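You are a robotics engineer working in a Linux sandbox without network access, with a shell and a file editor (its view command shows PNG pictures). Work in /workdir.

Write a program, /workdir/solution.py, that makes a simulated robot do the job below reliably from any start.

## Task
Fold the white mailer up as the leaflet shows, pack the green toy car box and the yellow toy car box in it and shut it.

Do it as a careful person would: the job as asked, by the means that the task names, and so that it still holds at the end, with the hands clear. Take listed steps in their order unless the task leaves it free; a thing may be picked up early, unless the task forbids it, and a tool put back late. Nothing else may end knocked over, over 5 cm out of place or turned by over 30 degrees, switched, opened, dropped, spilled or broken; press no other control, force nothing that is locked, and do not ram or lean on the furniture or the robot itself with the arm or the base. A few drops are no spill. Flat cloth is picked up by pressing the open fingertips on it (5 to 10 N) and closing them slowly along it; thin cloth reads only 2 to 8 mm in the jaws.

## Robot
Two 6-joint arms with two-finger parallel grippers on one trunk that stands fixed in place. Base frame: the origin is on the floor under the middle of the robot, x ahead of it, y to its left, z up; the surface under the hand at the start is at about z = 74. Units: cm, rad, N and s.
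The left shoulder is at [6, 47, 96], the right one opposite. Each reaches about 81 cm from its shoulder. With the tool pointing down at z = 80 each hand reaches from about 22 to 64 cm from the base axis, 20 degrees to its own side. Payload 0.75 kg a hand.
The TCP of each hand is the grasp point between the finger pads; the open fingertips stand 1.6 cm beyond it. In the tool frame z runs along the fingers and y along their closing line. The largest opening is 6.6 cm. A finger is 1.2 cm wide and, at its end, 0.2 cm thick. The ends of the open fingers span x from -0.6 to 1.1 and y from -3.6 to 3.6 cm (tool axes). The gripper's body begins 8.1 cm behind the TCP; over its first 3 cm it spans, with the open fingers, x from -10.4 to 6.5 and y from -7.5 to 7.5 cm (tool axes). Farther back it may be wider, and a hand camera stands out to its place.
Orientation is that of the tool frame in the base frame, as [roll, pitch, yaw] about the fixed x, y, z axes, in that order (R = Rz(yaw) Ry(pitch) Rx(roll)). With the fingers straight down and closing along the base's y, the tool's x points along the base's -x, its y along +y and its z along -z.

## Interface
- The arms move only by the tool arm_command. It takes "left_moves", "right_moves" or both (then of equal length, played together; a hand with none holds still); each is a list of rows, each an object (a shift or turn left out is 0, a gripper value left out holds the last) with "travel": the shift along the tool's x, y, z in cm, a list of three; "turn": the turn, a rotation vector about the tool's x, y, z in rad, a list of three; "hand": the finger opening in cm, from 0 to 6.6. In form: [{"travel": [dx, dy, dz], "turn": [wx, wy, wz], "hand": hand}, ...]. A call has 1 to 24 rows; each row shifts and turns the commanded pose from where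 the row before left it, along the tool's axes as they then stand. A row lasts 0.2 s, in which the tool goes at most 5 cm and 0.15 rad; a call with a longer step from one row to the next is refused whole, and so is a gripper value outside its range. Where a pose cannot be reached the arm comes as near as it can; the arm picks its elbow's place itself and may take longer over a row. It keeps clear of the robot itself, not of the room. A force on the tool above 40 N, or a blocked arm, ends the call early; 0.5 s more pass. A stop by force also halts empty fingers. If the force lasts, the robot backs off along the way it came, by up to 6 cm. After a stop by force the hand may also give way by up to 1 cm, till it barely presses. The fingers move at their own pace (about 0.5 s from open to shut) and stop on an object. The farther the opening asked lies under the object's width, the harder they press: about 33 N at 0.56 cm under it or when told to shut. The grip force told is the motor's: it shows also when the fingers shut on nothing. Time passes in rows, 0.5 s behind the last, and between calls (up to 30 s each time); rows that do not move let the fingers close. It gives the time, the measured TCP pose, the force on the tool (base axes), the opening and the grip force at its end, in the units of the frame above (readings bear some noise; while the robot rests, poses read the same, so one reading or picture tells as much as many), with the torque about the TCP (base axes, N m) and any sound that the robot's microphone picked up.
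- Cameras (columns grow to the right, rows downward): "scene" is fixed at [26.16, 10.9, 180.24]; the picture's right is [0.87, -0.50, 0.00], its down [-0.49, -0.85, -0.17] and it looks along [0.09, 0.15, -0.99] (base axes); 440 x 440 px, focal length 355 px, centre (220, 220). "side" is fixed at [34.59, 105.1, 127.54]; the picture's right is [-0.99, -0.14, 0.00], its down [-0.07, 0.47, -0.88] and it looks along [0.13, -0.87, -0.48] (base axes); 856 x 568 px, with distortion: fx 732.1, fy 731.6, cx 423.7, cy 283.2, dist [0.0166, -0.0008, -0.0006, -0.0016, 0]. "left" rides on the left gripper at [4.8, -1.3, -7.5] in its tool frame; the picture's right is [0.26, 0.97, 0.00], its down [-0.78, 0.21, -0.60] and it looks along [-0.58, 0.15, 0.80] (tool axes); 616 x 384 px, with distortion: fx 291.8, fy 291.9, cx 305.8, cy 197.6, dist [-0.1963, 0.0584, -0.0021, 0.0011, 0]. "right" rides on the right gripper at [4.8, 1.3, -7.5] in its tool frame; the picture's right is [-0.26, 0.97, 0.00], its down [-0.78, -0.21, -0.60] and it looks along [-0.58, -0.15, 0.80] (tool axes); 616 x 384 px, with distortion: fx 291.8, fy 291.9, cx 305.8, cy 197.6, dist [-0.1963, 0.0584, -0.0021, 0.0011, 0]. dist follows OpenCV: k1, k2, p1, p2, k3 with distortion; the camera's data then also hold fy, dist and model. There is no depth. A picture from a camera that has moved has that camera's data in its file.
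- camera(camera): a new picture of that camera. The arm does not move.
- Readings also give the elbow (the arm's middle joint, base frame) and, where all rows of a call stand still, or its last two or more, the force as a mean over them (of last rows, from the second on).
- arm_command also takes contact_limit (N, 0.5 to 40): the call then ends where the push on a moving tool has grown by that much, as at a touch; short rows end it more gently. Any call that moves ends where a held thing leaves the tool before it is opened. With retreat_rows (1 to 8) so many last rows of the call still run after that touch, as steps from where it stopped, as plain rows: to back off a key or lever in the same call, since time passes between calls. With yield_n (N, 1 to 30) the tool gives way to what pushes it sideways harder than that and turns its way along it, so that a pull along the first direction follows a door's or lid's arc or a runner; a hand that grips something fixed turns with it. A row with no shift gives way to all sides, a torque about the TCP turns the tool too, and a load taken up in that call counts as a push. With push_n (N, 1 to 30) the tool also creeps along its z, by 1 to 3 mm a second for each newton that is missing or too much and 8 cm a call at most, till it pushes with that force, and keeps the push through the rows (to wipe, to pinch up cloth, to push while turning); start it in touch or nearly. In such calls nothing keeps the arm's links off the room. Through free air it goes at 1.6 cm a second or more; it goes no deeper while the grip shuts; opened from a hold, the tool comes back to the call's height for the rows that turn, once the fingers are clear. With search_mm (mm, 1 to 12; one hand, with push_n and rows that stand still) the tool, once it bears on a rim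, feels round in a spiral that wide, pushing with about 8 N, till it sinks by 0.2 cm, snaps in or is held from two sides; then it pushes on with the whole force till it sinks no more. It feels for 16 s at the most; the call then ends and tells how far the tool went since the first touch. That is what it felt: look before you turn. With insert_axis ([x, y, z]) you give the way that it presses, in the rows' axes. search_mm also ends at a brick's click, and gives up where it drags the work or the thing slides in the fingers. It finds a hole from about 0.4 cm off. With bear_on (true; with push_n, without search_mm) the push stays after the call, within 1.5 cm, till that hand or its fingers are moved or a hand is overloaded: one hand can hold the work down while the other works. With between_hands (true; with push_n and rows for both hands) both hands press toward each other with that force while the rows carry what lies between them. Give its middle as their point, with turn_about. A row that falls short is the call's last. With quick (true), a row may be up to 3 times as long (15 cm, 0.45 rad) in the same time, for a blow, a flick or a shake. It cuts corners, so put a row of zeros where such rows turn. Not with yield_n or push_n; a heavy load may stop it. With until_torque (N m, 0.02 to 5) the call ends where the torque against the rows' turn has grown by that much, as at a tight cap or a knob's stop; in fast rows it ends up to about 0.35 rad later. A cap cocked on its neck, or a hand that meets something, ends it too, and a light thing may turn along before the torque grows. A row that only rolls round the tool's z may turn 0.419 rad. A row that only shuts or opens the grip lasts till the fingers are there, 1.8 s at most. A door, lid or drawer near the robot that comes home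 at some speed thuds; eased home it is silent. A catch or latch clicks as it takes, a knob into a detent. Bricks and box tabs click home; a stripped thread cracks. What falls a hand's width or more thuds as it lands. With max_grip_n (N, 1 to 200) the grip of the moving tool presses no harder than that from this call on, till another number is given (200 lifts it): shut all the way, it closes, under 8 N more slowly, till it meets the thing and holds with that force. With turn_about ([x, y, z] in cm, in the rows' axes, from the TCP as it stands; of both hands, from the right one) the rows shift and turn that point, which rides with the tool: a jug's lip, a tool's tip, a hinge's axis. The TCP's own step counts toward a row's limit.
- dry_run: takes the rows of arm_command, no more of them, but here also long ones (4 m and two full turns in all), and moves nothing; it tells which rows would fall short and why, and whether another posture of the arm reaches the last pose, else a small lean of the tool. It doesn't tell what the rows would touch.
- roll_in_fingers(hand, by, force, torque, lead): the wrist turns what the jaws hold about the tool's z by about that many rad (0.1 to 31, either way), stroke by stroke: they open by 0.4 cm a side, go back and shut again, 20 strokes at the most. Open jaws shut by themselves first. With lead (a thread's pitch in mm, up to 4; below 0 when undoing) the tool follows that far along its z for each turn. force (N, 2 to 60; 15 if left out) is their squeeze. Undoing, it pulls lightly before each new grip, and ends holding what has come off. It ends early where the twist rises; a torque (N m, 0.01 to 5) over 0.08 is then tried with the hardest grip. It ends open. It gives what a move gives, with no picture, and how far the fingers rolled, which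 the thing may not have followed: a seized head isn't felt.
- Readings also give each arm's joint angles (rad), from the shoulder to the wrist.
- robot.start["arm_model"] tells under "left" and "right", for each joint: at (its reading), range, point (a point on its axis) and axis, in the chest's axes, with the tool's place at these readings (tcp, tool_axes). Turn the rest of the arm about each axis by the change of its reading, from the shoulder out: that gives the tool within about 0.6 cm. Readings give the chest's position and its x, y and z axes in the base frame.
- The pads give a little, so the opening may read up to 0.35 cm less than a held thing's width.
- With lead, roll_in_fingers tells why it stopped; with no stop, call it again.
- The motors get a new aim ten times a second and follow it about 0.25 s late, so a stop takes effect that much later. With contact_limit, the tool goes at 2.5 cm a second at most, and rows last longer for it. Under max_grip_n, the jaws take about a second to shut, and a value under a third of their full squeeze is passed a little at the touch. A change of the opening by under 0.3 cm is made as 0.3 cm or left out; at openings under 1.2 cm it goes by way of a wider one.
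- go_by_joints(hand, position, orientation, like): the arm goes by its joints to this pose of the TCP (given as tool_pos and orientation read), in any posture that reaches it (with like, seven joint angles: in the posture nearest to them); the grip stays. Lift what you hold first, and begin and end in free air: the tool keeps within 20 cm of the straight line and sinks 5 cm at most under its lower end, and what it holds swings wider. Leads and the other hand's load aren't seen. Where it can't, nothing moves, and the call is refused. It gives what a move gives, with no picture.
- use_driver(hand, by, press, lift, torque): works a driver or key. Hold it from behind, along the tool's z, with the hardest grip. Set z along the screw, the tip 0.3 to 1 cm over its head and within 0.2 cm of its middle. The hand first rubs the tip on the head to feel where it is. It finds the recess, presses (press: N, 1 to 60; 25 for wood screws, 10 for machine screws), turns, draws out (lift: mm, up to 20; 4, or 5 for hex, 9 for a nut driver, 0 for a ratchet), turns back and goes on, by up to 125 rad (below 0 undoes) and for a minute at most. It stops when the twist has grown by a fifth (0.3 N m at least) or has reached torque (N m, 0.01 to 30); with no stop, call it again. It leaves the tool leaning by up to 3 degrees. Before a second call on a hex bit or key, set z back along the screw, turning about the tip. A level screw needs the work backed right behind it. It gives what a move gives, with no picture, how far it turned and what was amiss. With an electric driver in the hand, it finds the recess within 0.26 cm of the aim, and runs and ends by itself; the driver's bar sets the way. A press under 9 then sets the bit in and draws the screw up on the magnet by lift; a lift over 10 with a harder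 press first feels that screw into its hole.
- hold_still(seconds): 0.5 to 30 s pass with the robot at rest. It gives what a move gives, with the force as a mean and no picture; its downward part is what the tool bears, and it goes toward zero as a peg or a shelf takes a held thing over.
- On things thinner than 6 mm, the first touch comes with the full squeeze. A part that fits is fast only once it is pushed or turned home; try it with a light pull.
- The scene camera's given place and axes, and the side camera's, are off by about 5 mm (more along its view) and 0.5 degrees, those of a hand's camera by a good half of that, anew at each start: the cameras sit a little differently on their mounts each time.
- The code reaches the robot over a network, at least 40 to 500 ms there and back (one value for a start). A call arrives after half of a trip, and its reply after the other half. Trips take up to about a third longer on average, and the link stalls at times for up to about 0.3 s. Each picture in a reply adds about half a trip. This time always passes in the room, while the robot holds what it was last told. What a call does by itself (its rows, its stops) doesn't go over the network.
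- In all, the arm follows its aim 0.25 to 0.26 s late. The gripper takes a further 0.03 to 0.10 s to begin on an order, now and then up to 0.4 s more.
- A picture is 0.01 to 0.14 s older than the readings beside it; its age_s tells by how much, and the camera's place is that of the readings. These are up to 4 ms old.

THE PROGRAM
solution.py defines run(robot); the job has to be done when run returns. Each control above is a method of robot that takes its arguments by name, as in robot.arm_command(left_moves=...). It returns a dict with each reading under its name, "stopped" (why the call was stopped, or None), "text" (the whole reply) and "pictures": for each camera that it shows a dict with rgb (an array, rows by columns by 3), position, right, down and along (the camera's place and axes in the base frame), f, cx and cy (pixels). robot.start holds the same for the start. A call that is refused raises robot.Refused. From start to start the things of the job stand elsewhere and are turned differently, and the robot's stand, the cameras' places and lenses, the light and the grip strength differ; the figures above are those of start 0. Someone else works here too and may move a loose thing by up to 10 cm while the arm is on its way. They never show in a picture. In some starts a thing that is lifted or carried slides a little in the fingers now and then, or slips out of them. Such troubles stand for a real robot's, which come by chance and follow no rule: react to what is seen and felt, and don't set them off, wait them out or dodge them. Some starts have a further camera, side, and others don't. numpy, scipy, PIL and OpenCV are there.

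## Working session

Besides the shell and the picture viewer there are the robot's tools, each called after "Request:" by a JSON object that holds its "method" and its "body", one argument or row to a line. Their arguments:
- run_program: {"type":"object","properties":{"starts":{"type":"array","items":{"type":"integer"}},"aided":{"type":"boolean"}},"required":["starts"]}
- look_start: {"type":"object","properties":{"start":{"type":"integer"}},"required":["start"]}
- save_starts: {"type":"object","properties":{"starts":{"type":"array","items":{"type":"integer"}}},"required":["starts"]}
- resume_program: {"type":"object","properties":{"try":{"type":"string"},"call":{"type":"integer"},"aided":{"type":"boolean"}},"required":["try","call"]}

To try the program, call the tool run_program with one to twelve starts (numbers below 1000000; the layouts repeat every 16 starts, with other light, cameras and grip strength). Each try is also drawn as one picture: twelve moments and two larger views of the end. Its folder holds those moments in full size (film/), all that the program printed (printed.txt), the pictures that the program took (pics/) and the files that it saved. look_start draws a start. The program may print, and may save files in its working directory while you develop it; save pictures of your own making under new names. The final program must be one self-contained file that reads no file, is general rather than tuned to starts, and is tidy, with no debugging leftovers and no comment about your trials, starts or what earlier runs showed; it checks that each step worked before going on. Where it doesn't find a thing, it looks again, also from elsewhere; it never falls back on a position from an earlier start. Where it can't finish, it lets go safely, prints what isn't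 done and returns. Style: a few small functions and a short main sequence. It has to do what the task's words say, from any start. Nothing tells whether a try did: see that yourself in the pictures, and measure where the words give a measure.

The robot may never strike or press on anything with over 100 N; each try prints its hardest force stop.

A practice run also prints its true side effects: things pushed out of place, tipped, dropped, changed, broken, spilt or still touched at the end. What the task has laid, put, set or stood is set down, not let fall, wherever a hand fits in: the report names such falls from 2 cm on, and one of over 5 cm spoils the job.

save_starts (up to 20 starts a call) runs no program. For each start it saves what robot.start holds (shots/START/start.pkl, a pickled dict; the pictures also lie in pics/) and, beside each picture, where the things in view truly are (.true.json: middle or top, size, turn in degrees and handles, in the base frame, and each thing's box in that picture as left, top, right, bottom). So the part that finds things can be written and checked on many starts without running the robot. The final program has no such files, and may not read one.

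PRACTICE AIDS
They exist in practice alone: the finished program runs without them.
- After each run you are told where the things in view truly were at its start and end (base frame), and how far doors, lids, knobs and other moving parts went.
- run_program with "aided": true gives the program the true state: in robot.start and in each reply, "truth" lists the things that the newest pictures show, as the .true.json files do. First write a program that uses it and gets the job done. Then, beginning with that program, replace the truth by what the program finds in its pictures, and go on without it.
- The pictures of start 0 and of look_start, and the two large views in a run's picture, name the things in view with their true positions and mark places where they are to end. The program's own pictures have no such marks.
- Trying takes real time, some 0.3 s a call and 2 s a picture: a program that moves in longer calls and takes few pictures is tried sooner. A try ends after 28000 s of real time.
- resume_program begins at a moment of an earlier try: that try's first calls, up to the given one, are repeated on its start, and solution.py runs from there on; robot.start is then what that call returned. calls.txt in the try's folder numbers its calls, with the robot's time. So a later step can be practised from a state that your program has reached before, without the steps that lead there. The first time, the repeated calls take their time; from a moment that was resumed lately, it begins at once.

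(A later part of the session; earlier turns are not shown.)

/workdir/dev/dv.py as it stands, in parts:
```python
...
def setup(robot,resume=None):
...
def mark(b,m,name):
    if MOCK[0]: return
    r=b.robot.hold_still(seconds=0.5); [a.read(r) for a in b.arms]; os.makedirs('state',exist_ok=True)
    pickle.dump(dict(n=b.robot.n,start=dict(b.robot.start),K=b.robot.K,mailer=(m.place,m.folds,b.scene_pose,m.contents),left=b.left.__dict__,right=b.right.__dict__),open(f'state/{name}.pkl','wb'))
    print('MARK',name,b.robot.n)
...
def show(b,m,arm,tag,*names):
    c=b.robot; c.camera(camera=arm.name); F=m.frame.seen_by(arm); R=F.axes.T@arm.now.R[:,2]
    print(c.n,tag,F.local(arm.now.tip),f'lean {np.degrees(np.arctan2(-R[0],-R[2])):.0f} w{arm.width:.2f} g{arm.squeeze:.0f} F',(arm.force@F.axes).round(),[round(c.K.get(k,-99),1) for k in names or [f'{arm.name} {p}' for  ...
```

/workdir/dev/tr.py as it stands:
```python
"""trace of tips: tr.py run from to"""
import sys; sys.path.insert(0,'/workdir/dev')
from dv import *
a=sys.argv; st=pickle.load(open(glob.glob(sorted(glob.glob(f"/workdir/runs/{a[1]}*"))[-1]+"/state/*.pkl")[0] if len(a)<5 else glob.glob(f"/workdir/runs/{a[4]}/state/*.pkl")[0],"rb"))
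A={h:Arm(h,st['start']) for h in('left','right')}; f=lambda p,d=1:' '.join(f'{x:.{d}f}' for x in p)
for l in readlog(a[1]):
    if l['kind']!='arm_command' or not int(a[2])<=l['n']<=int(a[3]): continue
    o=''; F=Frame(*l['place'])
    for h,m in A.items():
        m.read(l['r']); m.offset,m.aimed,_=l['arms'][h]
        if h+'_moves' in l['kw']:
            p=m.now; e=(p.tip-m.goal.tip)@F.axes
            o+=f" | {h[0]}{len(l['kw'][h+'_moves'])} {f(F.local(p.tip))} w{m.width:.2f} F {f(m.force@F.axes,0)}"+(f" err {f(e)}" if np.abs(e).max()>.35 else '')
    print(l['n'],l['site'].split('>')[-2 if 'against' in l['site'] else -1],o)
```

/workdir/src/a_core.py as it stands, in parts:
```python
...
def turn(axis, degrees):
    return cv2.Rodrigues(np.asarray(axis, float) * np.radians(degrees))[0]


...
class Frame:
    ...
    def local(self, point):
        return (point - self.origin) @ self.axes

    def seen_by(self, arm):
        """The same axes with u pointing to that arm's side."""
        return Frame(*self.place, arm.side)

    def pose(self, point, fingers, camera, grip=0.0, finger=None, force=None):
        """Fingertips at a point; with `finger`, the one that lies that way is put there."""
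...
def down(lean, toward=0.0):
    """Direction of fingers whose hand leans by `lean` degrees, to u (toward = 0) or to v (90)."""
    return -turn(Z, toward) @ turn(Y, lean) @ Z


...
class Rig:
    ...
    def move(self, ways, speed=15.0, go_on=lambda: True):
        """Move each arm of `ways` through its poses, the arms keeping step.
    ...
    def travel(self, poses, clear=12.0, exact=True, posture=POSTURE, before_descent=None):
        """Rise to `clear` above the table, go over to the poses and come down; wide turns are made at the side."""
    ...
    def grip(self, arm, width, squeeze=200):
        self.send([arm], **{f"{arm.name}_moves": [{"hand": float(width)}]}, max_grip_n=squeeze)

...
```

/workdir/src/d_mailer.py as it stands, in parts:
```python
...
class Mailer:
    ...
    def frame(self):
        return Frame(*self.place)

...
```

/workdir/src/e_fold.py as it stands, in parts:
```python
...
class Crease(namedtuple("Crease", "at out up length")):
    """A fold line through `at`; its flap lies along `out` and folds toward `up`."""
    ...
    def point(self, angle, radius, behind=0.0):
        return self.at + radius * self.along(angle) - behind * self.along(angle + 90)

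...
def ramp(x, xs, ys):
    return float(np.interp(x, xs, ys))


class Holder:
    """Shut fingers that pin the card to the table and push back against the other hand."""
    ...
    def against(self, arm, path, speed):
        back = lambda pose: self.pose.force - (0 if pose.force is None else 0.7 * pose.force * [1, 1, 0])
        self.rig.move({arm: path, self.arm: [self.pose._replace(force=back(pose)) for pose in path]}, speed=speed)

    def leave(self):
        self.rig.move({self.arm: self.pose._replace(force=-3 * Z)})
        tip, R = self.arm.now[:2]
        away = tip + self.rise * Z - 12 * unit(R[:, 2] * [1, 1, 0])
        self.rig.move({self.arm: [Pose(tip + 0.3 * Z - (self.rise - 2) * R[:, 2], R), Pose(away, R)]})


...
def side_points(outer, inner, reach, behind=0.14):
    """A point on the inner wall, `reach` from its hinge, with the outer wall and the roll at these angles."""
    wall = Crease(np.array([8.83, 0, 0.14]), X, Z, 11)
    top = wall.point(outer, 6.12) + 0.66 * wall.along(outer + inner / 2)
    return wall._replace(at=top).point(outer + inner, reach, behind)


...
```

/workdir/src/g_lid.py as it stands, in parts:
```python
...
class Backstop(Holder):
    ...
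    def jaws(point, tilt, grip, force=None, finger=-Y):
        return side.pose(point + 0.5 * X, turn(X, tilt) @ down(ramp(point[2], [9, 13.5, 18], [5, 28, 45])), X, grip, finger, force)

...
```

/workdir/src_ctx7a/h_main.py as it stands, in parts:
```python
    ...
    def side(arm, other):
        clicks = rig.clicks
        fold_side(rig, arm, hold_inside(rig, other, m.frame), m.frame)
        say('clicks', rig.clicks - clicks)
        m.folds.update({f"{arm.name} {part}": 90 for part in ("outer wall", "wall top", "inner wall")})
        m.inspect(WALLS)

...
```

```bash
cd /workdir; cat > solution.py <<'EOF'
import sys; sys.path.insert(0,'/workdir/dev')
from dv import *
def run(robot):
    b,m=setup(robot,('050_start14','raised')); rig=b; arm=b.left; side=m.frame.seen_by(arm); jaws=partial(on_side,side)
    holder=Holder.__new__(Holder); holder.rig=b; holder.arm=b.right; holder.frame=m.frame; holder.rise=9.5
    holder.pose=m.frame.pose([1.5,-1.3,CARD+.05],down(22),Y+.5*X,force=-22*Z)
    st=lambda t:show(b,m,arm,t)
    def astride(outer, inner, reach, height):
        a = side_points(outer, inner, reach)
        b = Crease(np.array([8.83, 0, 0.14]), X, Z, 11).point(outer, height, 0.14)
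        return jaws(a, np.degrees(np.arctan2(a[2] - b[2], b[0] - a[0])), np.linalg.norm(a - b), -Z)
    rig.move({arm: [jaws([24, 0, 11], 30, 0), jaws([23, 0, 2], 40, 0)]})
    path = [jaws(side_points(a, b, reach), lean, grip, -X) for a, b, reach, grip, lean in
            ((20, 20, 4.3, 0,40), (30, 30, 4, 0,40), (42, 42, 3.7, 1,38), (54, 54, 3.5, 3,36), (64, 70, 3.5, 5,35), (70, 88, 3.5, 5.4,35))]
    holder.against(arm, [jaws([20, 0, 3.5], 40, 0)] + path[:3], speed=5); st('mid')
    holder.against(arm, path[3:], speed=5); st('rolled')
    for row in ((77, 100, 3.5, 4.3), (88, 110, 3.6, 3.3), (89, 125, 3.9, 2.6)):
        holder.against(arm, [astride(*row)], speed=3); st(row)
    holder.leave(); mark(b,m,'astride')
    path = [jaws([9, 0, w], lean, 4, -2 * Z, X) for w, lean in ((1.9, 12), (1.6, 2))]
    path += [jaws([9, 0, 1.6], lean, grip, None, X) for lean, grip in ((-1, 3.4), (-3, 2.8), (-2, 2.2), (0, 1.7), (2, 1.3))]
    for p in [astride(89, 138, 4.2, 2)] + path:
        rig.move({arm:p}, speed=2); st(round(p.grip,1))
    b.grip(arm,0,7); st('soft')
    wall=side.local(arm.now.tip)[0]
    for w,lean,f in((1.3,3,12),(1,1,18),(0.6,-3,20)):
        if b.clicks>=2: break
        b.move({arm:jaws([wall,0,w],lean,None,-f*Z)},speed=1); st(f)
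EOF
```

```text
(no output)
```

Request:
{"method": "resume_program", "body": {
  "try": "050_start14",
  "call": 386,
  "aided": true
}}

```text
start 14: the program ran to its end; ended at 905 s after 40 calls; force stops 0; side effects: swap mailer is still touched; swap mailer left side is still touched; swap mailer left inner is still touched; swap mailer front is still touched; picture: runs/051_start14/film.png
truly, at the start (base frame, cm): white mailer middle [32.3, 14.4, 74.1], turned -96.0 degrees; green toy car box middle [49.6, 42.4, 74.9], turned -28.0 degrees; white mailer inside top [32.7, 14.4, 74.3], turned -96.0 degrees; yellow toy car box middle [38.9, -11.4, 74.9], turned 20.0 degrees; white mailer right inner wall middle [30.2, -4.1, 74.1], turned to 0.0 degrees (shut 90.0, open 0.0); white mailer right wall top middle [30.6, -0.8, 74.1], turned to 0.0 degrees (shut 90.0, open 0.0); white mailer right back ear middle [39.3, 2.7, 74.1], turned to 0.0 degrees (shut 90.0, open 0.0); white mailer right outer wall middle [31.0, 2.6, 74.1], turned to -0.0 degrees (shut 90.0, open 0.0); white mailer right lid wing middle [47.8, 2.7, 74.1], turned to 0.0 degrees (shut 90.0, open 0.0); white mailer right front ear middle [22.8, 4.6, 74.1], turned to -0.0 degrees (shut 90.0, open 0.0); white mailer back wall middle [40.7, 13.5, 74.1], turned to -0.0 degrees (shut 90.0, open 0.0); white mailer lid middle [48.9, 12.6, 74.1], turned to -0.0 degrees (shut 90.0, open 0.0); white mailer front wall middle [23.9, 15.4, 74.1], turned to 0.0 degrees (shut 90.0, open 0.0); white mailer left inner wall middle [34.4, 32.9, 74.1], turned to 0.0 degrees (shut 90.0, open 0.0); white mailer left wall top middle [34.0, 29.6, 74.1], turned to 0.0 degrees (shut 90.0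, open 0.0); white mailer left back ear middle [41.8, 24.3, 74.1], turned to 0.0 degrees (shut 90.0, open 0.0)
truly, at the end (base frame, cm): white mailer middle [41.4, 4.2, 74.2], turned -93.0 degrees; green toy car box middle [49.6, 42.4, 74.9], turned -28.0 degrees; white mailer inside top [41.8, 4.2, 74.3], turned -93.0 degrees; yellow toy car box middle [51.4, -24.9, 74.9], turned -10.0 degrees; white mailer left front ear middle [38.5, 12.8, 77.3], turned to 90.0 degrees (shut 90.0, open 0.0); white mailer left outer wall middle [41.8, 13.0, 77.2], turned to 90.4 degrees (shut 90.0, open 0.0); white mailer left inner wall middle [41.8, 12.4, 77.6], turned to 119.2 degrees (shut 90.0, open 0.0); white mailer left wall top middle [41.8, 12.6, 80.4], turned to 60.3 degrees (shut 90.0, open 0.0); white mailer left back ear middle [45.3, 12.5, 77.5], turned to 90.0 degrees (shut 90.0, open 0.0); white mailer front wall middle [35.8, 4.4, 77.2], turned to 85.4 degrees (shut 90.0, open 0.0); white mailer right front ear middle [37.8, -4.0, 77.3], turned to 94.1 degrees (shut 90.0, open 0.0); white mailer right lid wing middle [48.2, -6.1, 85.4], turned to 0.0 degrees (shut 90.0, open 0.0); white mailer right back ear middle [44.6, -4.3, 77.5], turned to 93.4 degrees (shut 90.0, open 0.0); white mailer back wall middle [47.3, 3.9, 77.2], turned to 80.4 degrees (shut 90.0, open 0.0); white mailer right wall top middle [40.8, -11.1, 74.2], turned to 4.9 degrees (shut 90.0, open 0.0); white mailer right outer wall middle [40.9, -7.7, 74.2], turned to 0.1 degrees (shut 90.0, open 0.0)
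truly, parts that move: white mailer right inner wall turns from 90 (shut) to 0 (open) degrees: 0 at the start, -0.1 to 3.9 on the way, 3.9 at the end; white mailer right wall top turns from 90 (shut) to 0 (open) degrees: 0 at the start, 0 to 4.9 on the way, 4.9 at the end; white mailer right back ear turns from 90 (shut) to 0 (open) degrees: 0 at the start, 0 to 93.6 on the way, 93.4 at the end; white mailer right outer wall turns from 90 (shut) to 0 (open) degrees: -0 at the start, -0 to 0.4 on the way, 0.1 at the end; white mailer right lid wing turns from 90 (shut) to 0 (open) degrees: 0 at the start, 0 to 0 on the way, 0 at the end; white mailer right front ear turns from 90 (shut) to 0 (open) degrees: -0 at the start, -0 to 94.4 on the way, 94.1 at the end; white mailer back wall turns from 90 (shut) to 0 (open) degrees: -0 at the start, -0 to 80.4 on the way, 80.4 at the end; white mailer lid turns from 90 (shut) to 0 (open) degrees: -0 at the start, -0 to 1 on the way, 0.9 at the end
```

```bash
cd /workdir; cat runs/051*/dev.txt
```

```text
389 mid [14.47 -2.3   8.16] lean 39 w0.99 g0 F [ 2. -1. -4.] [47.2, 20.8, 9.6] clicks 0
391 rolled [ 9.39 -2.21  6.7 ] lean 36 w5.38 g1 F [ 5. -4.  5.] [90.6, 32.2, 13.9] clicks 0
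393 (77, 100, 3.5, 4.3) [ 8.22 -2.08  5.82] lean 37 w4.47 g0 F [ 6. -5.  6.] [91.3, 64.1, 15.9] clicks 0
395 (88, 110, 3.6, 3.3) [ 6.91 -1.85  5.05] lean 30 w4.50 g1 F [ 4. -4.  6.] [91.2, 69.1, 34.6] clicks 0
397 (89, 125, 3.9, 2.6) [ 6.76 -2.02  4.06] lean 25 w4.50 g1 F [ 4. -3.  5.] [90.9, 63.5, 59.0] clicks 0
MARK astride 400
402 3.9 [ 6.82 -2.07  3.07] lean 21 w4.00 g0 F [ 4. -3.  3.] [89.3, 60.8, 79.1] clicks 0
404 4 [ 6.72 -1.85  2.38] lean 12 w4.00 g0 F [ 5. -3.  4.] [88.3, 59.3, 86.9] clicks 0
406 4 [ 6.87 -0.59  1.64] lean 2 w4.00 g1 F [ 6. -3.  2.] [88.5, 57.2, 92.0] clicks 0
408 3.4 [ 7.06 -0.41  1.77] lean -1 w3.43 g1 F [ 6. -4.  2.] [88.9, 54.8, 100.1] clicks 0
410 2.8 [ 7.29 -0.37  1.8 ] lean -3 w2.76 g5 F [ 4. -2.  3.] [89.3, 53.2, 107.7] clicks 0
411 >>  ['stopped in row 1 (left hand): the held thing left the tool; the commanded pose is now the measured one']
413 2.2 [ 7.67 -0.57  1.69] lean -2 w2.18 g4 F [-4.  3.  2.] [89.6, 53.2, 113.0] clicks 0
414 >>  ['stopped in row 1 (left hand): the held thing left the tool; the commanded pose is now the measured one']
416 1.7 [ 8.08 -0.41  1.7 ] lean 0 w1.87 g2 F [-5.  4. -0.] [90.1, 50.0, 118.9] clicks 0
418 1.3 [ 8.28 -0.22  1.69] lean 2 w1.22 g6 F [-6.  5. -5.] [90.4, 53.4, 122.0] clicks 0
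420 soft [ 8.26 -0.22  1.69] lean 2 w1.17 g5 F [-5.  4. -0.] [90.4, 54.4, 121.5] clicks 0
422 12 [ 8.31 -0.27  1.26] lean 3 w1.01 g7 F [-2.  3. 13.] [90.4, 57.9, 120.4] clicks 0
424 18 [ 8.37 -0.14  0.97] lean 1 w0.94 g6 F [ 3.  1. 16.] [90.4, 60.0, 119.6] clicks 0
426 20 [ 8.38 -0.07  0.78] lean -2 w0.94 g6 F [ 6. -2. 21.] [90.4, 60.3, 119.2] clicks 0
```

```bash
cd /workdir; for s in 0 14 3 7; do echo == $s; grep -E "SEEN|MARK|FLICK|FAILED|BACKOFF" runs/044_start$s/dev.txt | awk '/MARK front/{f=1} f' | cut -c1-150 | head -22; done
```

```text
== 0
MARK front 192
210 FLICK rbe 25 [0.03 0.   0.06]
251 SEEN [ 38.8   3.5 -87. ]  lbe-9+9 bw81 rbe-4
MARK back 252
285 SEEN [ 39.1   3.3 -87. ]  bw66 rbe93 fw80 rfe96
MARK rears 286
321 SEEN [ 39.2   3.5 -87. ]  lbe93 bw70 lfe94 fw68
MARK lears 322
358 SEEN [ 39.4   3.5 -88. ]  bw81 fw87
MARK walls 359
377 FLICK liw 20 [0.05 0.   0.14]
395 BACKOFF latch_side:245
406 SEEN [  27.4   13.5 -105. ] [ 11.5   0.1 -33.4] lbe85+13 bw78+6 low52+38 lwt33+57 liw74+16 lfe88+6 fw80+20
MARK lside 407
411 BACKOFF take_lid:17
422 SEEN [  27.4   13.5 -105. ] [ 11.4  -0.1 -33.6] fw80+19 row0+18 rwt0+12 riw1+47
426 BACKOFF take_lid:17
437 SEEN [  27.4   13.5 -105. ] [ 11.8  -0.3 -33.3] fw80+17 rwt0+12 riw1+47
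441 BACKOFF take_lid:17
452 SEEN [  27.4   13.5 -105. ] [ 12.2  -0.3 -34.6] fw80+22 row0+75 rwt0+6 riw1+23
456 BACKOFF take_lid:17
467 SEEN [  27.4   13.5 -105. ] [ 7.3 -3.2 41.4] bw78+5 fw80+11 row0+75 rwt0+24 riw1+95
== 14
MARK front 171
188 FLICK rbe 20 [-0.01  0.    0.19]
228 SEEN [ 39.1   4.4 -86. ]  lbe-7+7 bw80 rbe-7+7
MARK back 229
261 SEEN [ 39.2   4.2 -86. ]  bw66 fw80 rbe94 rfe94
MARK rears 262
298 SEEN [ 39.4   4.3 -87. ]  lbe91 lfe93 fw76
MARK lears 299
334 SEEN [ 40.1   4.1 -93. ]  bw76 fw87
MARK walls 335
353 FLICK liw 19 [-0.07  0.    0.18]
370 BACKOFF latch_side:245
381 SEEN [  28.1    7.8 -117. ] [ 5.6 -1.7 -4.7] liw73-49 lwt31-25 lbe84 low52+19 lfe88+7 bw-180+254 fw79+5 l180-180
393 BACKOFF take_lid:21
405 SEEN [  28.1    7.8 -117. ] [ 4.9 -2.  -0.6] liw73-49 lwt31-25 low52+21 bw-180+254 fw153-71
416 BACKOFF drag_blank:175
426 SEEN [  26.9    6.5 -112. ] [ 5.  -1.7 -0.6] liw72-48 lwt31-25 low52+20 bw-180+264 fw153-70
435 BACKOFF take_lid:21
447 SEEN [  26.9    6.5 -112. ] [ 5.  -1.6 -0.8] liw72-48 lwt31-25 low52+23 bw-180+264 fw153-70
FAILED lside no success in 4 attempts
447 BACKOFF 
== 3
MARK front 193
207 SEEN [ 37.2   4.8 -90. ]  
224 FLICK rbe 23 [0.04 0.   0.1 ]
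264 SEEN [ 37.6   4.4 -91. ]  lbe-7+7 bw78 rbe-8+8
MARK back 265
297 SEEN [ 37.6   4.4 -91. ]  bw61 rbe93 rfe91 fw80
MARK rears 298
331 SEEN [ 38.2   4.3 -95. ]  lwg6-6 lbe80 bw69 fw73 lfe90
MARK lears 332
347 SEEN [ 38.4   5.2 -90. ]  
380 SEEN [ 38.5   5.3 -90. ]  bw78 fw84
MARK walls 381
396 FLICK liw 7 [0.07 0.   0.07]
408 BACKOFF roll_side:230
419 SEEN [  27.4    5.3 -102. ] [ 5.6 -0.3 -1.3] l180-180 bw-180+264 low54+16 lwt18-12 fw147-62 liw66-42
428 BACKOFF take_lid:21
440 SEEN [  27.4    5.3 -102. ] [ 5.6 -0.4 -1.4] bw-180+264 low54+21 lwt18-12 fw147-63 liw66-42
449 BACKOFF take_lid:21
461 SEEN [  27.4    5.3 -102. ] [ 5.6 -0.3 -1.3] bw-180+264 low54+20 lwt18-12 fw147-63 liw66-42
470 BACKOFF take_lid:21
482 SEEN [  27.4    5.3 -102. ] [ 5.6 -0.4 -1.3] bw-180+264 low54+18 lwt18-12 fw147-63 liw66-42
FAILED lside no success in 4 attempts
== 7
MARK front 225
242 SEEN [ 35.6   4.6 -85. ] [1.  0.5 0.1] 
256 SEEN [ 36.5   4.1 -90. ] [0.9 0.6 0.6] 
273 FLICK rbe 20 [0.07 0.   0.12]
313 SEEN [ 36.8   3.8 -90. ] [1.  0.6 0.1] lbe-10+10 bw81 rbe-9+9
MARK back 314
347 SEEN [ 37.1   3.6 -90. ] [0.9 0.6 0.2] fw79 bw65 rbe94 rfe97
MARK rears 348
381 SEEN [ 37.5   3.5 -93. ] [0.9 0.6 0.7] lfe94 lbe84 fw71 bw71 lwg4
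MARK lears 382
414 SEEN [ 37.5   3.6 -93. ] [0.9 0.7 0.4] fw85 bw80
MARK walls 415
433 FLICK liw 13 [0.16 0.   0.1 ]
452 BACKOFF latch_side:245
463 SEEN [  35.5   19.1 -102. ] [ 5.5 -4.7 66.7] liw66+6 lwt42-24 lfe87+6 low52-6 fw81 bw78+5
474 BACKOFF take_lid:21
487 SEEN [  35.5   19.  -102. ] [ 5.2 -4.4 66.4] liw66+6 lwt42-24 low52-9 bw78+5
498 BACKOFF take_lid:21
511 SEEN [  35.6   19.  -102. ] [ 5.5 -4.3 64.9] liw66-42 lwt42-36 low52+22 bw79+5
521 BACKOFF take_lid:21
533 SEEN [  35.6   19.  -102. ] [ 5.5 -4.2 64.6] liw66-42 lwt42-36 low52+24 bw79+5
FAILED lside no success in 4 attempts
```

```bash
cd /workdir; python3 dev/tr.py 044_start14 300 334 | grep -i -E "stand|__init__"; python3 dev/tr.py 044_start3 333 380 | grep -i -E "stand"
```

```text
300 __init__:35  | r3 21.1 -4.5 13.7 w6.60 F -4 5 -2
301 __init__:35  | r12 21.2 -4.6 13.7 w0.00 F -0 1 3
302 __init__:35  | r24 2.3 -1.2 9.3 w0.00 F 7 -5 1
303 __init__:35  | r1 1.6 -1.3 9.1 w0.00 F 7 -6 0
305 __init__:35  | r3 1.7 -1.3 0.9 w0.00 F 1 0 3
306 __init__:35  | r1 1.5 -1.2 1.2 w0.00 F -5 6 -3
307 __init__:36  | r5 1.8 -1.3 0.5 w0.00 F 7 -5 25
308 stand_wall:177  | l3 -23.0 -1.8 13.9 w6.58 F 2 6 -1
309 stand_wall:177  | l24 -31.1 7.3 12.9 w0.00 F 2 5 -1
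310 stand_wall:177  | l24 -26.8 6.2 14.6 w0.00 F 3 5 -3 err -0.4 0.3 -0.2
311 stand_wall:177  | l13 -23.4 -1.5 13.7 w0.00 F 1 5 -3 err -0.4 0.3 -0.3
312 stand_wall:177  | l20 -17.7 -6.3 7.7 w0.00 F 1 2 2 err -0.7 0.3 -0.3
313 stand_wall:177  | l1 -17.0 -6.8 5.9 w0.00 F -3 -2 4
314 stand_wall:178  | l10 -6.5 -5.8 2.5 w0.00 F -3 -8 3 | r10 1.7 -1.3 0.5 w0.00 F 4 2 27
315 stand_wall:179  | l7 -16.8 -7.1 5.8 w0.00 F 3 1 -6 | r7 1.7 -1.3 0.5 w0.00 F 6 -4 28
316 stand_wall:177  | l1 -17.0 -7.1 7.8 w0.00 F 3 1 -6
317 stand_wall:177  | l20 -23.0 -1.9 13.7 w0.00 F -1 -1 -5
318 stand_wall:177  | l24 -37.8 6.5 7.6 w0.00 F -0 -5 2
319 stand_wall:177  | l24 -23.8 -2.1 12.8 w0.00 F -2 -6 1
320 stand_wall:177  | l1 -23.0 -2.0 13.8 w0.00 F -2 -6 1
321 stand_wall:177  | l14 -17.2 7.1 7.7 w0.00 F -3 -8 2
322 stand_wall:177  | l1 -17.0 7.2 6.0 w0.00 F -3 -6 3
323 stand_wall:178  | l10 -8.6 8.4 3.7 w0.00 F -11 9 5 err -2.1 2.6 1.1 | r10 2.0 -0.9 0.5 w0.00 F 6 -5 27 err 0.5 0.4 0.2
324 stand_wall:179  | l7 -16.9 7.1 5.9 w0.00 F 2 7 -4 | r7 2.0 -0.8 0.5 w0.00 F 4 -1 28 err 0.5 0.5 0.2
353 stand_wall:177  | l3 -22.1 -2.8 13.9 w6.59 F 1 5 -2
354 stand_wall:177  | l24 -31.1 6.3 13.0 w0.00 F 1 5 -3
355 stand_wall:177  | l24 -26.5 5.7 14.7 w0.00 F 2 6 -2 err -0.6 0.0 -0.3
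356 stand_wall:177  | l14 -22.6 -2.7 13.5 w0.00 F 2 4 -3 err -0.7 0.1 -0.5
357 stand_wall:177  | l17 -18.2 -6.8 7.3 w0.00 F 0 1 2 err -1.2 0.1 -0.7
358 stand_wall:177  | l1 -17.0 -7.1 5.9 w0.00 F -2 -2 3
359 stand_wall:177  | l1 -16.9 -7.0 6.0 w0.00 F -1 -3 3
360 stand_wall:178  | l10 -6.2 -5.9 2.6 w0.00 F -3 -7 3 | r10 1.6 -1.5 0.6 w0.00 F 4 -1 23
361 stand_wall:179  | l7 -16.8 -7.1 5.9 w0.00 F 1 2 -4 | r7 1.7 -1.5 0.6 w0.00 F 8 -4 23
362 stand_wall:177  | l1 -16.9 -7.1 7.8 w0.00 F 2 2 -4
363 stand_wall:177  | l17 -21.7 -2.9 13.8 w0.00 F 1 -1 -4
364 stand_wall:177  | l24 -37.4 6.6 8.3 w0.00 F -1 -5 1
365 stand_wall:177  | l24 -23.6 -2.8 12.0 w0.00 F 0 -4 2
366 stand_wall:177  | l2 -21.9 -2.8 13.8 w0.00 F -1 -6 1
367 stand_wall:177  | l14 -17.2 7.3 7.8 w0.00 F -2 -7 3
368 stand_wall:177  | l1 -17.0 7.3 5.9 w0.00 F -2 -7 3
369 stand_wall:178  | l10 -6.2 5.6 2.7 w0.00 F 4 9 -4 | r10 1.6 -1.5 0.6 w0.00 F 8 -8 25
370 stand_wall:179  | l7 -16.9 6.9 5.8 w0.00 F 3 6 -3 | r7 1.6 -1.5 0.6 w0.00 F 2 1 27
```

```bash
cd /workdir; python3 dev/tr.py 044_start14 196 222 | cut -c1-170; grep -h -o -E "bw:1[0-9]{2}[^\"]{0,70}" runs/02*/printed.txt | head -12; grep -h SEEN runs/044_start*/dev.txt | grep -E " fw[0-9]+" | grep -v bw | head -8; cat src/g_lid.py
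```

```text
196 __init__:35  | l24 -22.5 -1.1 13.7 w0.00 F 0 -2 1 err -0.0 -0.4 -0.3
197 __init__:35  | l8 -22.5 -1.0 13.7 w0.00 F -0 -1 1 err -0.0 -0.4 -0.3
198 __init__:35  | l24 -2.0 -2.2 5.1 w0.00 F -4 -2 2
199 __init__:35  | l2 -2.0 -2.3 1.2 w0.00 F -4 -3 3
200 __init__:36  | l5 -2.1 -2.4 0.5 w0.00 F -9 -6 29
201 fold_back_wall:143  | l24 -1.9 -2.4 0.5 w0.00 F -8 -7 31 | r24 10.4 6.7 4.3 w0.18 F 4 -3 -2
202 fold_back_wall:143  | l5 -1.9 -2.4 0.5 w0.00 F -8 -6 30 | r5 10.2 7.7 4.0 w0.18 F 4 -5 -0
203 leave:43  | l5 -1.8 -2.2 0.6 w0.00 F -5 -4 8
204 leave:46  | l6 -13.8 -2.2 2.5 w0.00 F 2 3 -5
205 __init__:35  | l1 -13.8 -2.2 4.9 w0.00 F 2 3 -3
206 __init__:35  | l17 -22.5 -0.9 13.7 w0.00 F 2 4 -3
207 __init__:35  | l24 -22.6 -0.8 13.7 w0.00 F 0 3 -3
208 __init__:35  | l8 -22.6 -0.8 13.7 w0.00 F -1 -1 -2
209 __init__:35  | l16 -14.1 -0.9 4.9 w0.00 F -3 -3 3
210 __init__:35  | l2 -14.2 -1.0 1.2 w0.00 F -3 -4 3
211 __init__:36  | l5 -14.3 -1.2 0.5 w0.00 F -6 -7 33
212 fold_back_wall:147  | l24 -14.2 -1.1 0.5 w0.00 F -6 -7 34 | r24 10.2 3.4 4.0 w0.21 F 5 -7 13 err 0.5 0.4 -0.0
213 fold_back_wall:147  | l3 -14.2 -1.1 0.5 w0.00 F -7 -9 33 | r3 10.0 3.1 3.8 w0.29 F 1 3 15 err 0.5 1.1 0.6
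214 fold_back_wall:148  | r3 10.0 2.9 3.7 w0.26 F -1 8 10 err 1.1 2.0 1.1
215 fold_back_wall:148  | r2 9.9 2.7 3.5 w0.21 F 11 -2 24 err 1.5 2.1 1.5
216 fold_back_wall:149  | l19 -14.2 -1.1 0.4 w0.00 F -6 -9 34 | r19 10.2 5.7 4.9 w0.18 F -4 7 -4 err 0.0 0.2 0.4
217 fold_back_wall:150  | r1 10.3 5.6 4.7 w2.47 F -2 4 -5
218 fold_back_wall:151  | r3 16.2 4.3 6.5 w2.47 F -2 5 -4
219 leave:43  | l5 -14.0 -1.0 0.5 w0.00 F -5 -6 11
220 leave:46  | l6 -25.9 -1.0 2.3 w0.00 F 1 3 -4
221 inspect:59  | l3 -26.0 -1.0 8.8 w0.00 F 1 -2 -4 | r3 16.2 4.2 8.9 w2.47 F -3 5 -4
222 inspect:59  | r11 21.5 -3.7 13.7 w2.47 F -2 5 -3
bw:131 lwt:1 rbe:-27 rfe:-12 row:1
bw:130 fw:80 lwt:1 rbe:-28 rfe:-12 row:1
bw:127 lfe:-12 llw:-23 rbe:-46
191 SEEN [ 38.1   3.8 -88. ]  lfe-37+33 fw87 rfe-37+28
422 SEEN [  27.4   13.5 -105. ] [ 11.4  -0.1 -33.6] fw80+19 row0+18 rwt0+12 riw1+47
437 SEEN [  27.4   13.5 -105. ] [ 11.8  -0.3 -33.3] fw80+17 rwt0+12 riw1+47
452 SEEN [  27.4   13.5 -105. ] [ 12.2  -0.3 -34.6] fw80+22 row0+75 rwt0+6 riw1+23
170 SEEN [ 38.4   4.7 -86. ]  lfe-37+33 fw86 rfe-37
298 SEEN [ 39.4   4.3 -87. ]  lbe91 lfe93 fw76
192 SEEN [ 38.    3.8 -86. ]  rfe-36+26 fw83 lfe-36+32
224 SEEN [ 38.1   4.5 -86. ] [0.9 0.5 0.6] lfe-34 fw84 rfe-34


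# ---------------------------------------------------------------- shutting

LID = Crease(np.array([0, 5.4, 6.24]), Z, -Y, 15.4)


def on_lid(mailer, arm, u=1.5, height=15.2, grip=None, force=None):
    """Jaws across the open lid and its tuck flap, from above."""
    tilt = mailer.angle("back wall") + 0.6 * mailer.angle("lid") - 90
    point = np.array([u, 5.4, 0]) + turn(X, tilt) @ Z * height
    return mailer.frame.seen_by(arm).pose(point, down(42), -X, grip, None, force)


def take_lid(mailer, arm):
    at = partial(on_lid, mailer, arm)
    mailer.rig.travel({arm: at(13, 19, OPEN)}, clear=16, before_descent=mailer.confirm)
    mailer.rig.move({arm: [at(6, 18), at(grip=5), at(grip=1.5)]}, speed=6)
    mailer.rig.grip(arm, 0)
    if not 0.08 < arm.width < 1.0:
        raise Failure("the lid is not between the jaws")


def leave_lid(mailer, arm, place):
    """Slide the mailer to a place by its lid and let go."""
    at, mailer.place = partial(on_lid, mailer, arm), place
    mailer.rig.move({arm: at()}, speed=4)
    mailer.rig.grip(arm, 3.5)
    mailer.rig.move({arm: [at(6, 18), at(16, 19)]})


def fold_wing(mailer, arm, other, angle=160):
    """Sweep a wing in while the other hand holds the lid."""
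    rig, side = mailer.rig, mailer.frame.seen_by(arm)
    wing = Crease(np.array([7.7, 5.4, 11.8]), X, -Y, 9.5)
    at = lambda point, a, force=None: side.pose(point, down(70, ramp(a, [0, 150], [20, -22])), Z, force=force)
    path = [at(wing.point(a, 4.2, 0.35), a, wing.resistance(a, 4.2)) for a in steps(-25, angle, 15)]
    rig.travel({arm: at([19, 10, 13], 0)}, clear=12)
    take_lid(mailer, other)
    rig.move({other: on_lid(mailer, other, force=-8 * Z)})
    rig.move({arm: [at(wing.point(-30, 5), 0)] + path}, speed=6)
    rig.insist(arm, path[-1])
    rig.move({arm: path[-2:-8:-1] + [at([16, 0, 12], 80)]}, speed=8)


def tuck_crease(lid):
    return Crease(LID.point(lid, 10.4), LID.along(lid), LID.along(lid + 90), 14.5)


class Backstop(Holder):
    """A fingertip behind the back wall, so that the mailer cannot slide away."""

    def __init__(self, mailer, arm):
        self.rig, self.frame, self.arm = mailer.rig, mailer.frame, arm
        self.pose = self.at(0, 6.0)._replace(force=np.zeros(3))
        self.rig.travel({arm: self.at(13, 10)}, clear=8, before_descent=mailer.confirm)
        self.rig.move({arm: [self.at(3, 8), self.at(0, 6.5)]}, speed=8)
        self.rig.settle({arm: self.pose})

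    def at(self, u, v):
        return self.frame.seen_by(self.arm).pose([u, v, 4.6], down(55, 30), Z - 0.3 * Y)

    def leave(self):
        self.rig.move({self.arm: [self.at(2, 8.5), self.at(15, 11)]})


def crease_tuck(rig, arm, stop, angle=104):
    """Take the tuck flap by its side and bend it forward."""
    side = stop.frame.seen_by(arm)

    def at(t, u=5.6, grip=None, force=None):
        flap = tuck_crease(t / 8)
        return side.pose(flap.point(t, 3.0) + u * X, -np.sin(1.25) * X - np.cos(1.25) * flap.along(t), flap.along(t), grip, None, force)

    rig.travel({arm: at(0, 12, 4)}, clear=17)
    rig.move({arm: [at(0), at(0, grip=1.5)]}, speed=6)
    rig.grip(arm, 0)
    stop.against(arm, [at(t, force=t / 80 * Y - 2 * Z) for t in steps(0, angle)], speed=6)
    stop.against(arm, [at(t) for t in steps(angle, 58)], speed=6)
    rig.grip(arm, 2.5)
    rig.move({arm: at(58, 13)})


def shut_lid(rig, arm, stop):
    """One fingertip folds the tuck flap on while the other backs the lid; together they carry it behind the front wall."""
    side = stop.frame.seen_by(arm)

    def jaws(point, tilt, grip, force=None, finger=-Y):
        return side.pose(point + 0.5 * X, turn(X, tilt) @ down(ramp(point[2], [9, 13.5, 18], [5, 28, 45])), X, grip, finger, force)

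    def pushing(lid, tuck, grip, tilt):
        flap = tuck_crease(lid)
        return jaws(flap.point(tuck, 4, 0.35), tilt, grip, flap.resistance(tuck, 4))

    def astride(lid, tuck, reach=3.6):
        a, b = tuck_crease(lid).point(tuck, reach, 0.2), LID.point(lid, 6.6, 0.2)
        tilt = np.degrees(np.arctan2(b[2] - a[2], b[1] - a[1]))
        return jaws(a, tilt, np.linalg.norm(a - b), 2.5 * LID.along(lid + tuck + 90) + 2 * LID.along(lid + 90))

    over = tuck_crease(3).point(52, 4, 1.5)
    rig.travel({arm: jaws(over + 12 * X, 0, OPEN)}, clear=17)
    rig.move({arm: jaws(over, 0, OPEN)})
    path = [pushing(*row) for row in ((4, 54, OPEN, 0), (14, 68, OPEN, 0), (17, 85, OPEN, -3), (18, 98, 5.8, -6))]
    stop.against(arm, path + [astride(lid, 110, ramp(lid, [22, 56], [3.9, 3.4])) for lid in steps(14, 56)], speed=8)
    stop.against(arm, [astride(64, 108, 3.2), astride(70, 104, 2.8)], speed=3)
    press = lambda lid, tilt, force: jaws(LID.point(lid, 6.6, 0.2), tilt, 5.2, force * LID.along(lid + 90), Y)
    stop.against(arm, [press(71, 25, 2)._replace(grip=4.8), press(73, 10, 2), press(80, -5, 3), press(90, -14, 4)], speed=3)
    rig.move({arm: press(90, -14, 12)})
    rig.move({arm: [press(90, -14, 2), press(60, -10, 0)]}, speed=4)
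    stop.leave()
    rig.move({arm: jaws(np.array([17, -5, 12]), 0, OPEN)})
```

```bash
cd /workdir; python3 dev/tr.py 044_start14 120 165 | grep -E "fold_front" | cut -c1-150; python3 dev/tr.py 044_start3 150 190 | grep -E "fold_front" | cut -c1-150;  grep -h -o -E "fw:1[0-9]{2}[^\"]{0,50}" runs/0[0-3]*/printed.txt | head; grep -h -i -E "front wall turns|back wall turns" -o runs/0*/printed.txt | head -3; ls *.md *.txt 2>/dev/null
```

```text
126 fold_front_wall:90  | r5 4.2 -9.0 0.8 w6.60 F 1 0 2
127 fold_front_wall:92  | l18 0.5 4.1 0.5 w0.00 F -9 -5 27 | r18 4.6 2.3 2.2 w6.60 F 8 -4 3 err 0.6 0.5 -0.8
128 fold_front_wall:93  | r2 4.0 1.7 3.0 w6.60 F 5 -2 1 err 0.7 0.5 -0.8
129 fold_front_wall:93  | r1 3.9 1.5 3.0 w6.60 F 6 -3 2 err 0.6 0.2 -0.8
130 fold_front_wall:94  | l11 0.5 4.1 0.5 w0.00 F -8 -4 29 | r11 3.9 -3.9 10.3 w6.60 F -2 1 -2
157 fold_front_wall:90  | r5 4.2 -9.1 0.7 w6.60 F 2 -2 2
158 fold_front_wall:92  | l18 0.4 4.1 0.5 w0.00 F -4 -2 27 | r18 3.8 1.8 4.3 w6.58 F 13 -11 21 err -0.2 0.1 1.3
159 fold_front_wall:93  | r3 3.8 2.3 3.3 w6.50 F 3 -4 20 err -0.4 0.6 1.6
160 fold_front_wall:93  | r2 3.9 2.3 3.4 w6.50 F -7 5 10 err -0.5 1.1 1.9
161 fold_front_wall:94  | l12 0.4 4.1 0.5 w0.00 F -7 -6 28 | r12 4.0 -3.8 10.2 w6.60 F -1 0 -2
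150 fold_front_wall:93  | r2 4.1 1.7 3.0 w6.59 F 7 -4 1 err 0.7 0.2 -1.1
151 fold_front_wall:93  | r1 4.1 1.7 3.1 w6.59 F 0 -1 -3 err 0.7 0.1 -1.2
152 fold_front_wall:94  | l11 0.4 4.0 0.4 w0.00 F -8 -4 26 | r11 3.8 -4.1 10.7 w6.59 F 1 -1 -3
179 fold_front_wall:90  | r5 4.1 -9.2 1.2 w6.59 F -1 1 2
180 fold_front_wall:92  | l18 0.5 4.0 0.4 w0.00 F -5 -2 26 | r18 3.7 1.3 4.3 w6.59 F 16 -14 23 err -0.3 -0.4 1.1
181 fold_front_wall:93  | r2 3.6 1.7 3.8 w6.55 F 3 -6 23 err -0.7 -0.4 1.6
182 fold_front_wall:93  | r1 3.6 1.9 3.3 w6.55 F -6 -2 15 err -1.1 -0.3 1.6
183 fold_front_wall:94  | l12 0.5 3.9 0.4 w0.00 F -6 -3 26 | r12 3.9 -3.8 10.5 w6.59 F 2 0 -4
fw:146 lfe:-28 rfe:-28
fw:158 lfe:-70 rfe:-70
fw:101 lbe:-6 lfe:5 liw:1 low:-2 lwt:1 rbe:10 rfe:-35
```

```bash
cd /workdir; cat > solution.py <<'EOF'
import sys; sys.path.insert(0,'/workdir/dev')
from dv import *
def on_side(side, point, lean, grip, force=None, finger=-X):
    v, forward = ramp(lean, [5, 16], [-1.0, -2.4]), ramp(lean, [5, 16, 30], [18, 13, 10])
    pose = side.pose(np.array(point) + v * Y, turn(Y, lean) @ turn(X, forward) @ -Z, -Y, grip or 0, finger, force)
    return pose._replace(grip=grip)
def run(robot):
    b,m=setup(robot,('050_start14','raised')); rig=b; arm=b.left; other=b.right; side=m.frame.seen_by(arm); jaws=partial(on_side,side)
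    holder=Holder.__new__(Holder); holder.rig=b; holder.arm=b.right; holder.frame=m.frame; holder.rise=9.5
    holder.pose=m.frame.pose([1.5,-1.3,CARD+.05],down(22),Y+.5*X,force=-22*Z)
    st=lambda t:show(b,m,arm,t,*[f'left {p}' for p in SIDE_PARTS],'front wall','back wall')
    def astride(outer, inner, reach, height):
        a = side_points(outer, inner, reach)
        b = Crease(np.array([8.83, 0, 0.14]), X, Z, 11).point(outer, height, 0.14)
        return jaws(a, np.degrees(np.arctan2(a[2] - b[2], b[0] - a[0])), np.linalg.norm(a - b), -Z)
    rig.move({arm: [jaws([24, 0, 11], 30, 0), jaws([23, 0, 2], 40, 0)]})
    path = [jaws(side_points(a, b, reach), lean, grip, -X) for a, b, reach, grip, lean in
            ((20, 20, 4.3, 0,40), (30, 30, 4, 0,40), (45, 35, 3.7, 1,38), (62, 38, 3.5, 3,36), (80, 42, 3.5, 5,35), (88, 60, 3.5, 5.2,35))]
    holder.against(arm, [jaws([20, 0, 3.5], 40, 0)] + path, speed=6); st('rolled')
    holder.against(arm, [astride(88, 82, 3.5, 4.2)], speed=3); st('82')
    holder.leave(); st('left')
    at = partial(on_lid, m, other)
    rig.travel({other: at(13, 19, OPEN)}, clear=16)
    rig.move({other: [at(6, 18), at(grip=5), at(grip=1.5)]}, speed=6)
    rig.grip(other, 0); st('gripped')
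    m.folds['back wall']=88; m.folds['lid']=0
    rig.move({other: at(force=-5*Z)},speed=3); st('upright'); mark(b,m,'astride')
    for row in ((88, 100, 3.5, 3.7),(88, 112, 3.6, 3.2), (89, 125, 3.9, 2.6),(89, 138, 4.2, 2)):
        rig.move({arm: astride(*row)}, speed=3); st(row)
    path = [jaws([9, 0, w], lean, 4, -2 * Z, X) for w, lean in ((1.9, 12), (1.6, 2))]
    path += [jaws([9, 0, 1.6], lean, grip, None, X) for lean, grip in ((-1, 3.4), (-3, 2.8), (-2, 2.2), (0, 1.7), (2, 1.3))]
    for p in path:
        rig.move({arm:p}, speed=2); st(round(p.grip,1))
    b.grip(arm,0,7); st('soft')
    wall=side.local(arm.now.tip)[0]
    for w,lean,f in((1.3,3,12),(1,1,18),(0.6,-3,20)):
        if b.clicks>=2: break
        b.move({arm:jaws([wall,0,w],lean,None,-f*Z)},speed=1); st(f)
EOF
```

```text
(no output)
```

Request:
{"method": "resume_program", "body": {
  "try": "050_start14",
  "call": 386,
  "aided": true
}}

```text
start 14: the program ran to its end; ended at 927 s after 49 calls; force stops 0; side effects: swap mailer lid is still touched; swap mailer flap is still touched; swap mailer left side is still touched; swap mailer left inner is still touched; swap mailer front is still touched; picture: runs/052_start14/film.png
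truly, at the start (base frame, cm): white mailer middle [32.3, 14.4, 74.1], turned -96.0 degrees; green toy car box middle [49.6, 42.4, 74.9], turned -28.0 degrees; white mailer inside top [32.7, 14.4, 74.3], turned -96.0 degrees; yellow toy car box middle [38.9, -11.4, 74.9], turned 20.0 degrees; white mailer right inner wall middle [30.2, -4.1, 74.1], turned to 0.0 degrees (shut 90.0, open 0.0); white mailer right wall top middle [30.6, -0.8, 74.1], turned to 0.0 degrees (shut 90.0, open 0.0); white mailer right back ear middle [39.3, 2.7, 74.1], turned to 0.0 degrees (shut 90.0, open 0.0); white mailer right outer wall middle [31.0, 2.6, 74.1], turned to -0.0 degrees (shut 90.0, open 0.0); white mailer right lid wing middle [47.8, 2.7, 74.1], turned to 0.0 degrees (shut 90.0, open 0.0); white mailer right front ear middle [22.8, 4.6, 74.1], turned to -0.0 degrees (shut 90.0, open 0.0); white mailer back wall middle [40.7, 13.5, 74.1], turned to -0.0 degrees (shut 90.0, open 0.0); white mailer lid middle [48.9, 12.6, 74.1], turned to -0.0 degrees (shut 90.0, open 0.0); white mailer front wall middle [23.9, 15.4, 74.1], turned to 0.0 degrees (shut 90.0, open 0.0); white mailer left inner wall middle [34.4, 32.9, 74.1], turned to 0.0 degrees (shut 90.0, open 0.0); white mailer left wall top middle [34.0, 29.6, 74.1], turned to 0.0 degrees (shut 90.0, open 0.0); white mailer left back ear middle [41.8, 24.3, 74.1], turned to 0.0 degrees (shut 90.0, open 0.0)
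truly, at the end (base frame, cm): white mailer middle [40.7, 3.9, 74.2], turned -92.0 degrees; green toy car box middle [49.6, 42.4, 74.9], turned -28.0 degrees; white mailer inside top [41.1, 3.9, 74.3], turned -92.0 degrees; yellow toy car box middle [51.4, -24.9, 74.9], turned -10.0 degrees; white mailer left front ear middle [37.8, 12.6, 77.2], turned to 89.5 degrees (shut 90.0, open 0.0); white mailer left outer wall middle [41.0, 12.8, 77.2], turned to 89.7 degrees (shut 90.0, open 0.0); white mailer left inner wall middle [41.0, 12.1, 77.4], turned to 100.1 degrees (shut 90.0, open 0.0); white mailer tuck flap middle [46.1, 3.8, 93.4], turned to 0.4 degrees (shut 90.0, open 0.0); white mailer left wall top middle [41.0, 12.5, 80.3], turned to 80.2 degrees (shut 90.0, open 0.0); white mailer lid middle [46.2, 3.8, 85.5], turned to 1.3 degrees (shut 90.0, open 0.0); white mailer right lid wing middle [45.8, -6.2, 85.5], turned to 0.0 degrees (shut 90.0, open 0.0); white mailer front wall middle [35.1, 4.1, 77.2], turned to 85.6 degrees (shut 90.0, open 0.0); white mailer back wall middle [46.2, 3.8, 77.2], turned to 89.2 degrees (shut 90.0, open 0.0); white mailer left lid wing middle [46.5, 13.7, 85.5], turned to 1.4 degrees (shut 90.0, open 0.0); white mailer right back ear middle [43.5, -4.5, 77.1], turned to 93.5 degrees (shut 90.0, open 0.0); white mailer right front ear middle [37.2, -4.3, 77.2], turned to 94.2 degrees (shut 90.0, open 0.0)
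truly, parts that move: white mailer right inner wall turns from 90 (shut) to 0 (open) degrees: 0 at the start, 0 to 3.9 on the way, 3.9 at the end; white mailer right wall top turns from 90 (shut) to 0 (open) degrees: 0 at the start, 0 to 4.9 on the way, 4.9 at the end; white mailer right back ear turns from 90 (shut) to 0 (open) degrees: 0 at the start, 0 to 93.6 on the way, 93.5 at the end; white mailer right outer wall turns from 90 (shut) to 0 (open) degrees: -0 at the start, -0 to -0 on the way, 0 at the end; white mailer right lid wing turns from 90 (shut) to 0 (open) degrees: 0 at the start, 0 to 0 on the way, 0 at the end; white mailer right front ear turns from 90 (shut) to 0 (open) degrees: -0 at the start, -0 to 94.4 on the way, 94.2 at the end; white mailer back wall turns from 90 (shut) to 0 (open) degrees: -0 at the start, -0 to 89.2 on the way, 89.2 at the end; white mailer lid turns from 90 (shut) to 0 (open) degrees: -0 at the start, -0 to 11.7 on the way, 1.3 at the end
```

```bash
cd /workdir; cat runs/052*/dev.txt
```

```text
389 rolled [ 7.99 -2.25  7.44] lean 35 w5.25 g0 F [ 6. -4.  3.] [90.7, 37.6, 16.2, 86.1, 76.1] clicks 0
391 82 [ 7.   -2.19  6.2 ] lean 40 w4.97 g1 F [-0.  1.  4.] [90.8, 58.0, 17.2, 86.0, 76.1] clicks 0
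394 left [ 7.   -2.19  6.12] lean 40 w4.97 g1 F [-2.  1.  4.] [90.7, 59.0, 16.8, 86.0, 76.1] clicks 0
404 gripped [ 7.01 -2.19  6.11] lean 40 w4.97 g0 F [-1.  1.  4.] [90.3, 61.7, 14.6, 85.8, 74.2] clicks 0
406 upright [ 7.01 -2.2   6.1 ] lean 40 w4.99 g0 F [-1.  2.  3.] [90.0, 62.4, 13.9, 85.8, 88.6] clicks 0
MARK astride 407
409 (88, 100, 3.5, 3.7) [ 6.85 -2.19  5.28] lean 33 w4.68 g0 F [ 4. -4.  3.] [90.4, 80.5, 14.6, 85.8, 88.7] clicks 0
411 (88, 112, 3.6, 3.2) [ 6.83 -2.18  4.57] lean 29 w4.68 g0 F [ 5. -4.  4.] [90.4, 92.7, 14.5, 85.8, 88.7] clicks 0
413 (89, 125, 3.9, 2.6) [ 6.67 -2.06  3.89] lean 25 w4.39 g1 F [ 3. -2.  5.] [90.2, 96.7, 23.7, 86.2, 88.7] clicks 0
415 (89, 138, 4.2, 2) [ 6.85 -2.04  3.15] lean 22 w4.03 g0 F [ 3. -2.  4.] [89.8, 98.1, 37.7, 86.4, 88.8] clicks 0
417 4 [ 6.68 -1.97  2.4 ] lean 13 w4.03 g1 F [ 5. -4.  4.] [89.7, 98.5, 45.0, 86.5, 88.8] clicks 0
419 4 [ 6.58 -1.13  1.75] lean 2 w4.03 g1 F [ 4. -3.  3.] [89.5, 98.4, 50.4, 86.5, 88.9] clicks 0
421 3.4 [ 6.83 -0.99  1.8 ] lean -0 w3.43 g1 F [ 5. -5.  3.] [89.4, 98.1, 55.8, 86.5, 88.9] clicks 0
423 2.8 [ 7.12 -0.94  1.81] lean -2 w2.73 g6 F [ 6. -5.  3.] [89.5, 97.9, 62.2, 86.2, 88.9] clicks 0
424 >>  ['stopped in row 1 (left hand): the held thing left the tool; the commanded pose is now the measured one']
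426 2.2 [ 7.42 -0.84  1.85] lean -1 w2.13 g4 F [-6.  3.  6.] [88.9, 82.3, 85.0, 86.0, 89.0] clicks 0
427 >>  ['stopped in row 1 (left hand): the held thing left the tool; the commanded pose is now the measured one']
429 1.7 [ 7.94 -0.91  1.66] lean 0 w1.72 g0 F [ 6. -5.  3.] [89.8, 69.5, 109.1, 86.0, 89.0] clicks 0
431 1.3 [ 8.09 -0.98  1.67] lean 2 w1.33 g0 F [-6.  5. -3.] [89.9, 69.4, 109.3, 85.7, 89.0] clicks 0
433 soft [ 8.15 -1.07  1.71] lean 2 w0.88 g11 F [-5.  2.  1.] [90.0, 70.3, 109.7, 85.7, 89.2] clicks 0
434 >>  ['heard: click, click']
435 12 [ 8.07 -1.08  1.49] lean 3 w0.91 g12 F [-0. -1. 20.] [89.7, 80.2, 100.1, 85.6, 89.2] clicks 2
```

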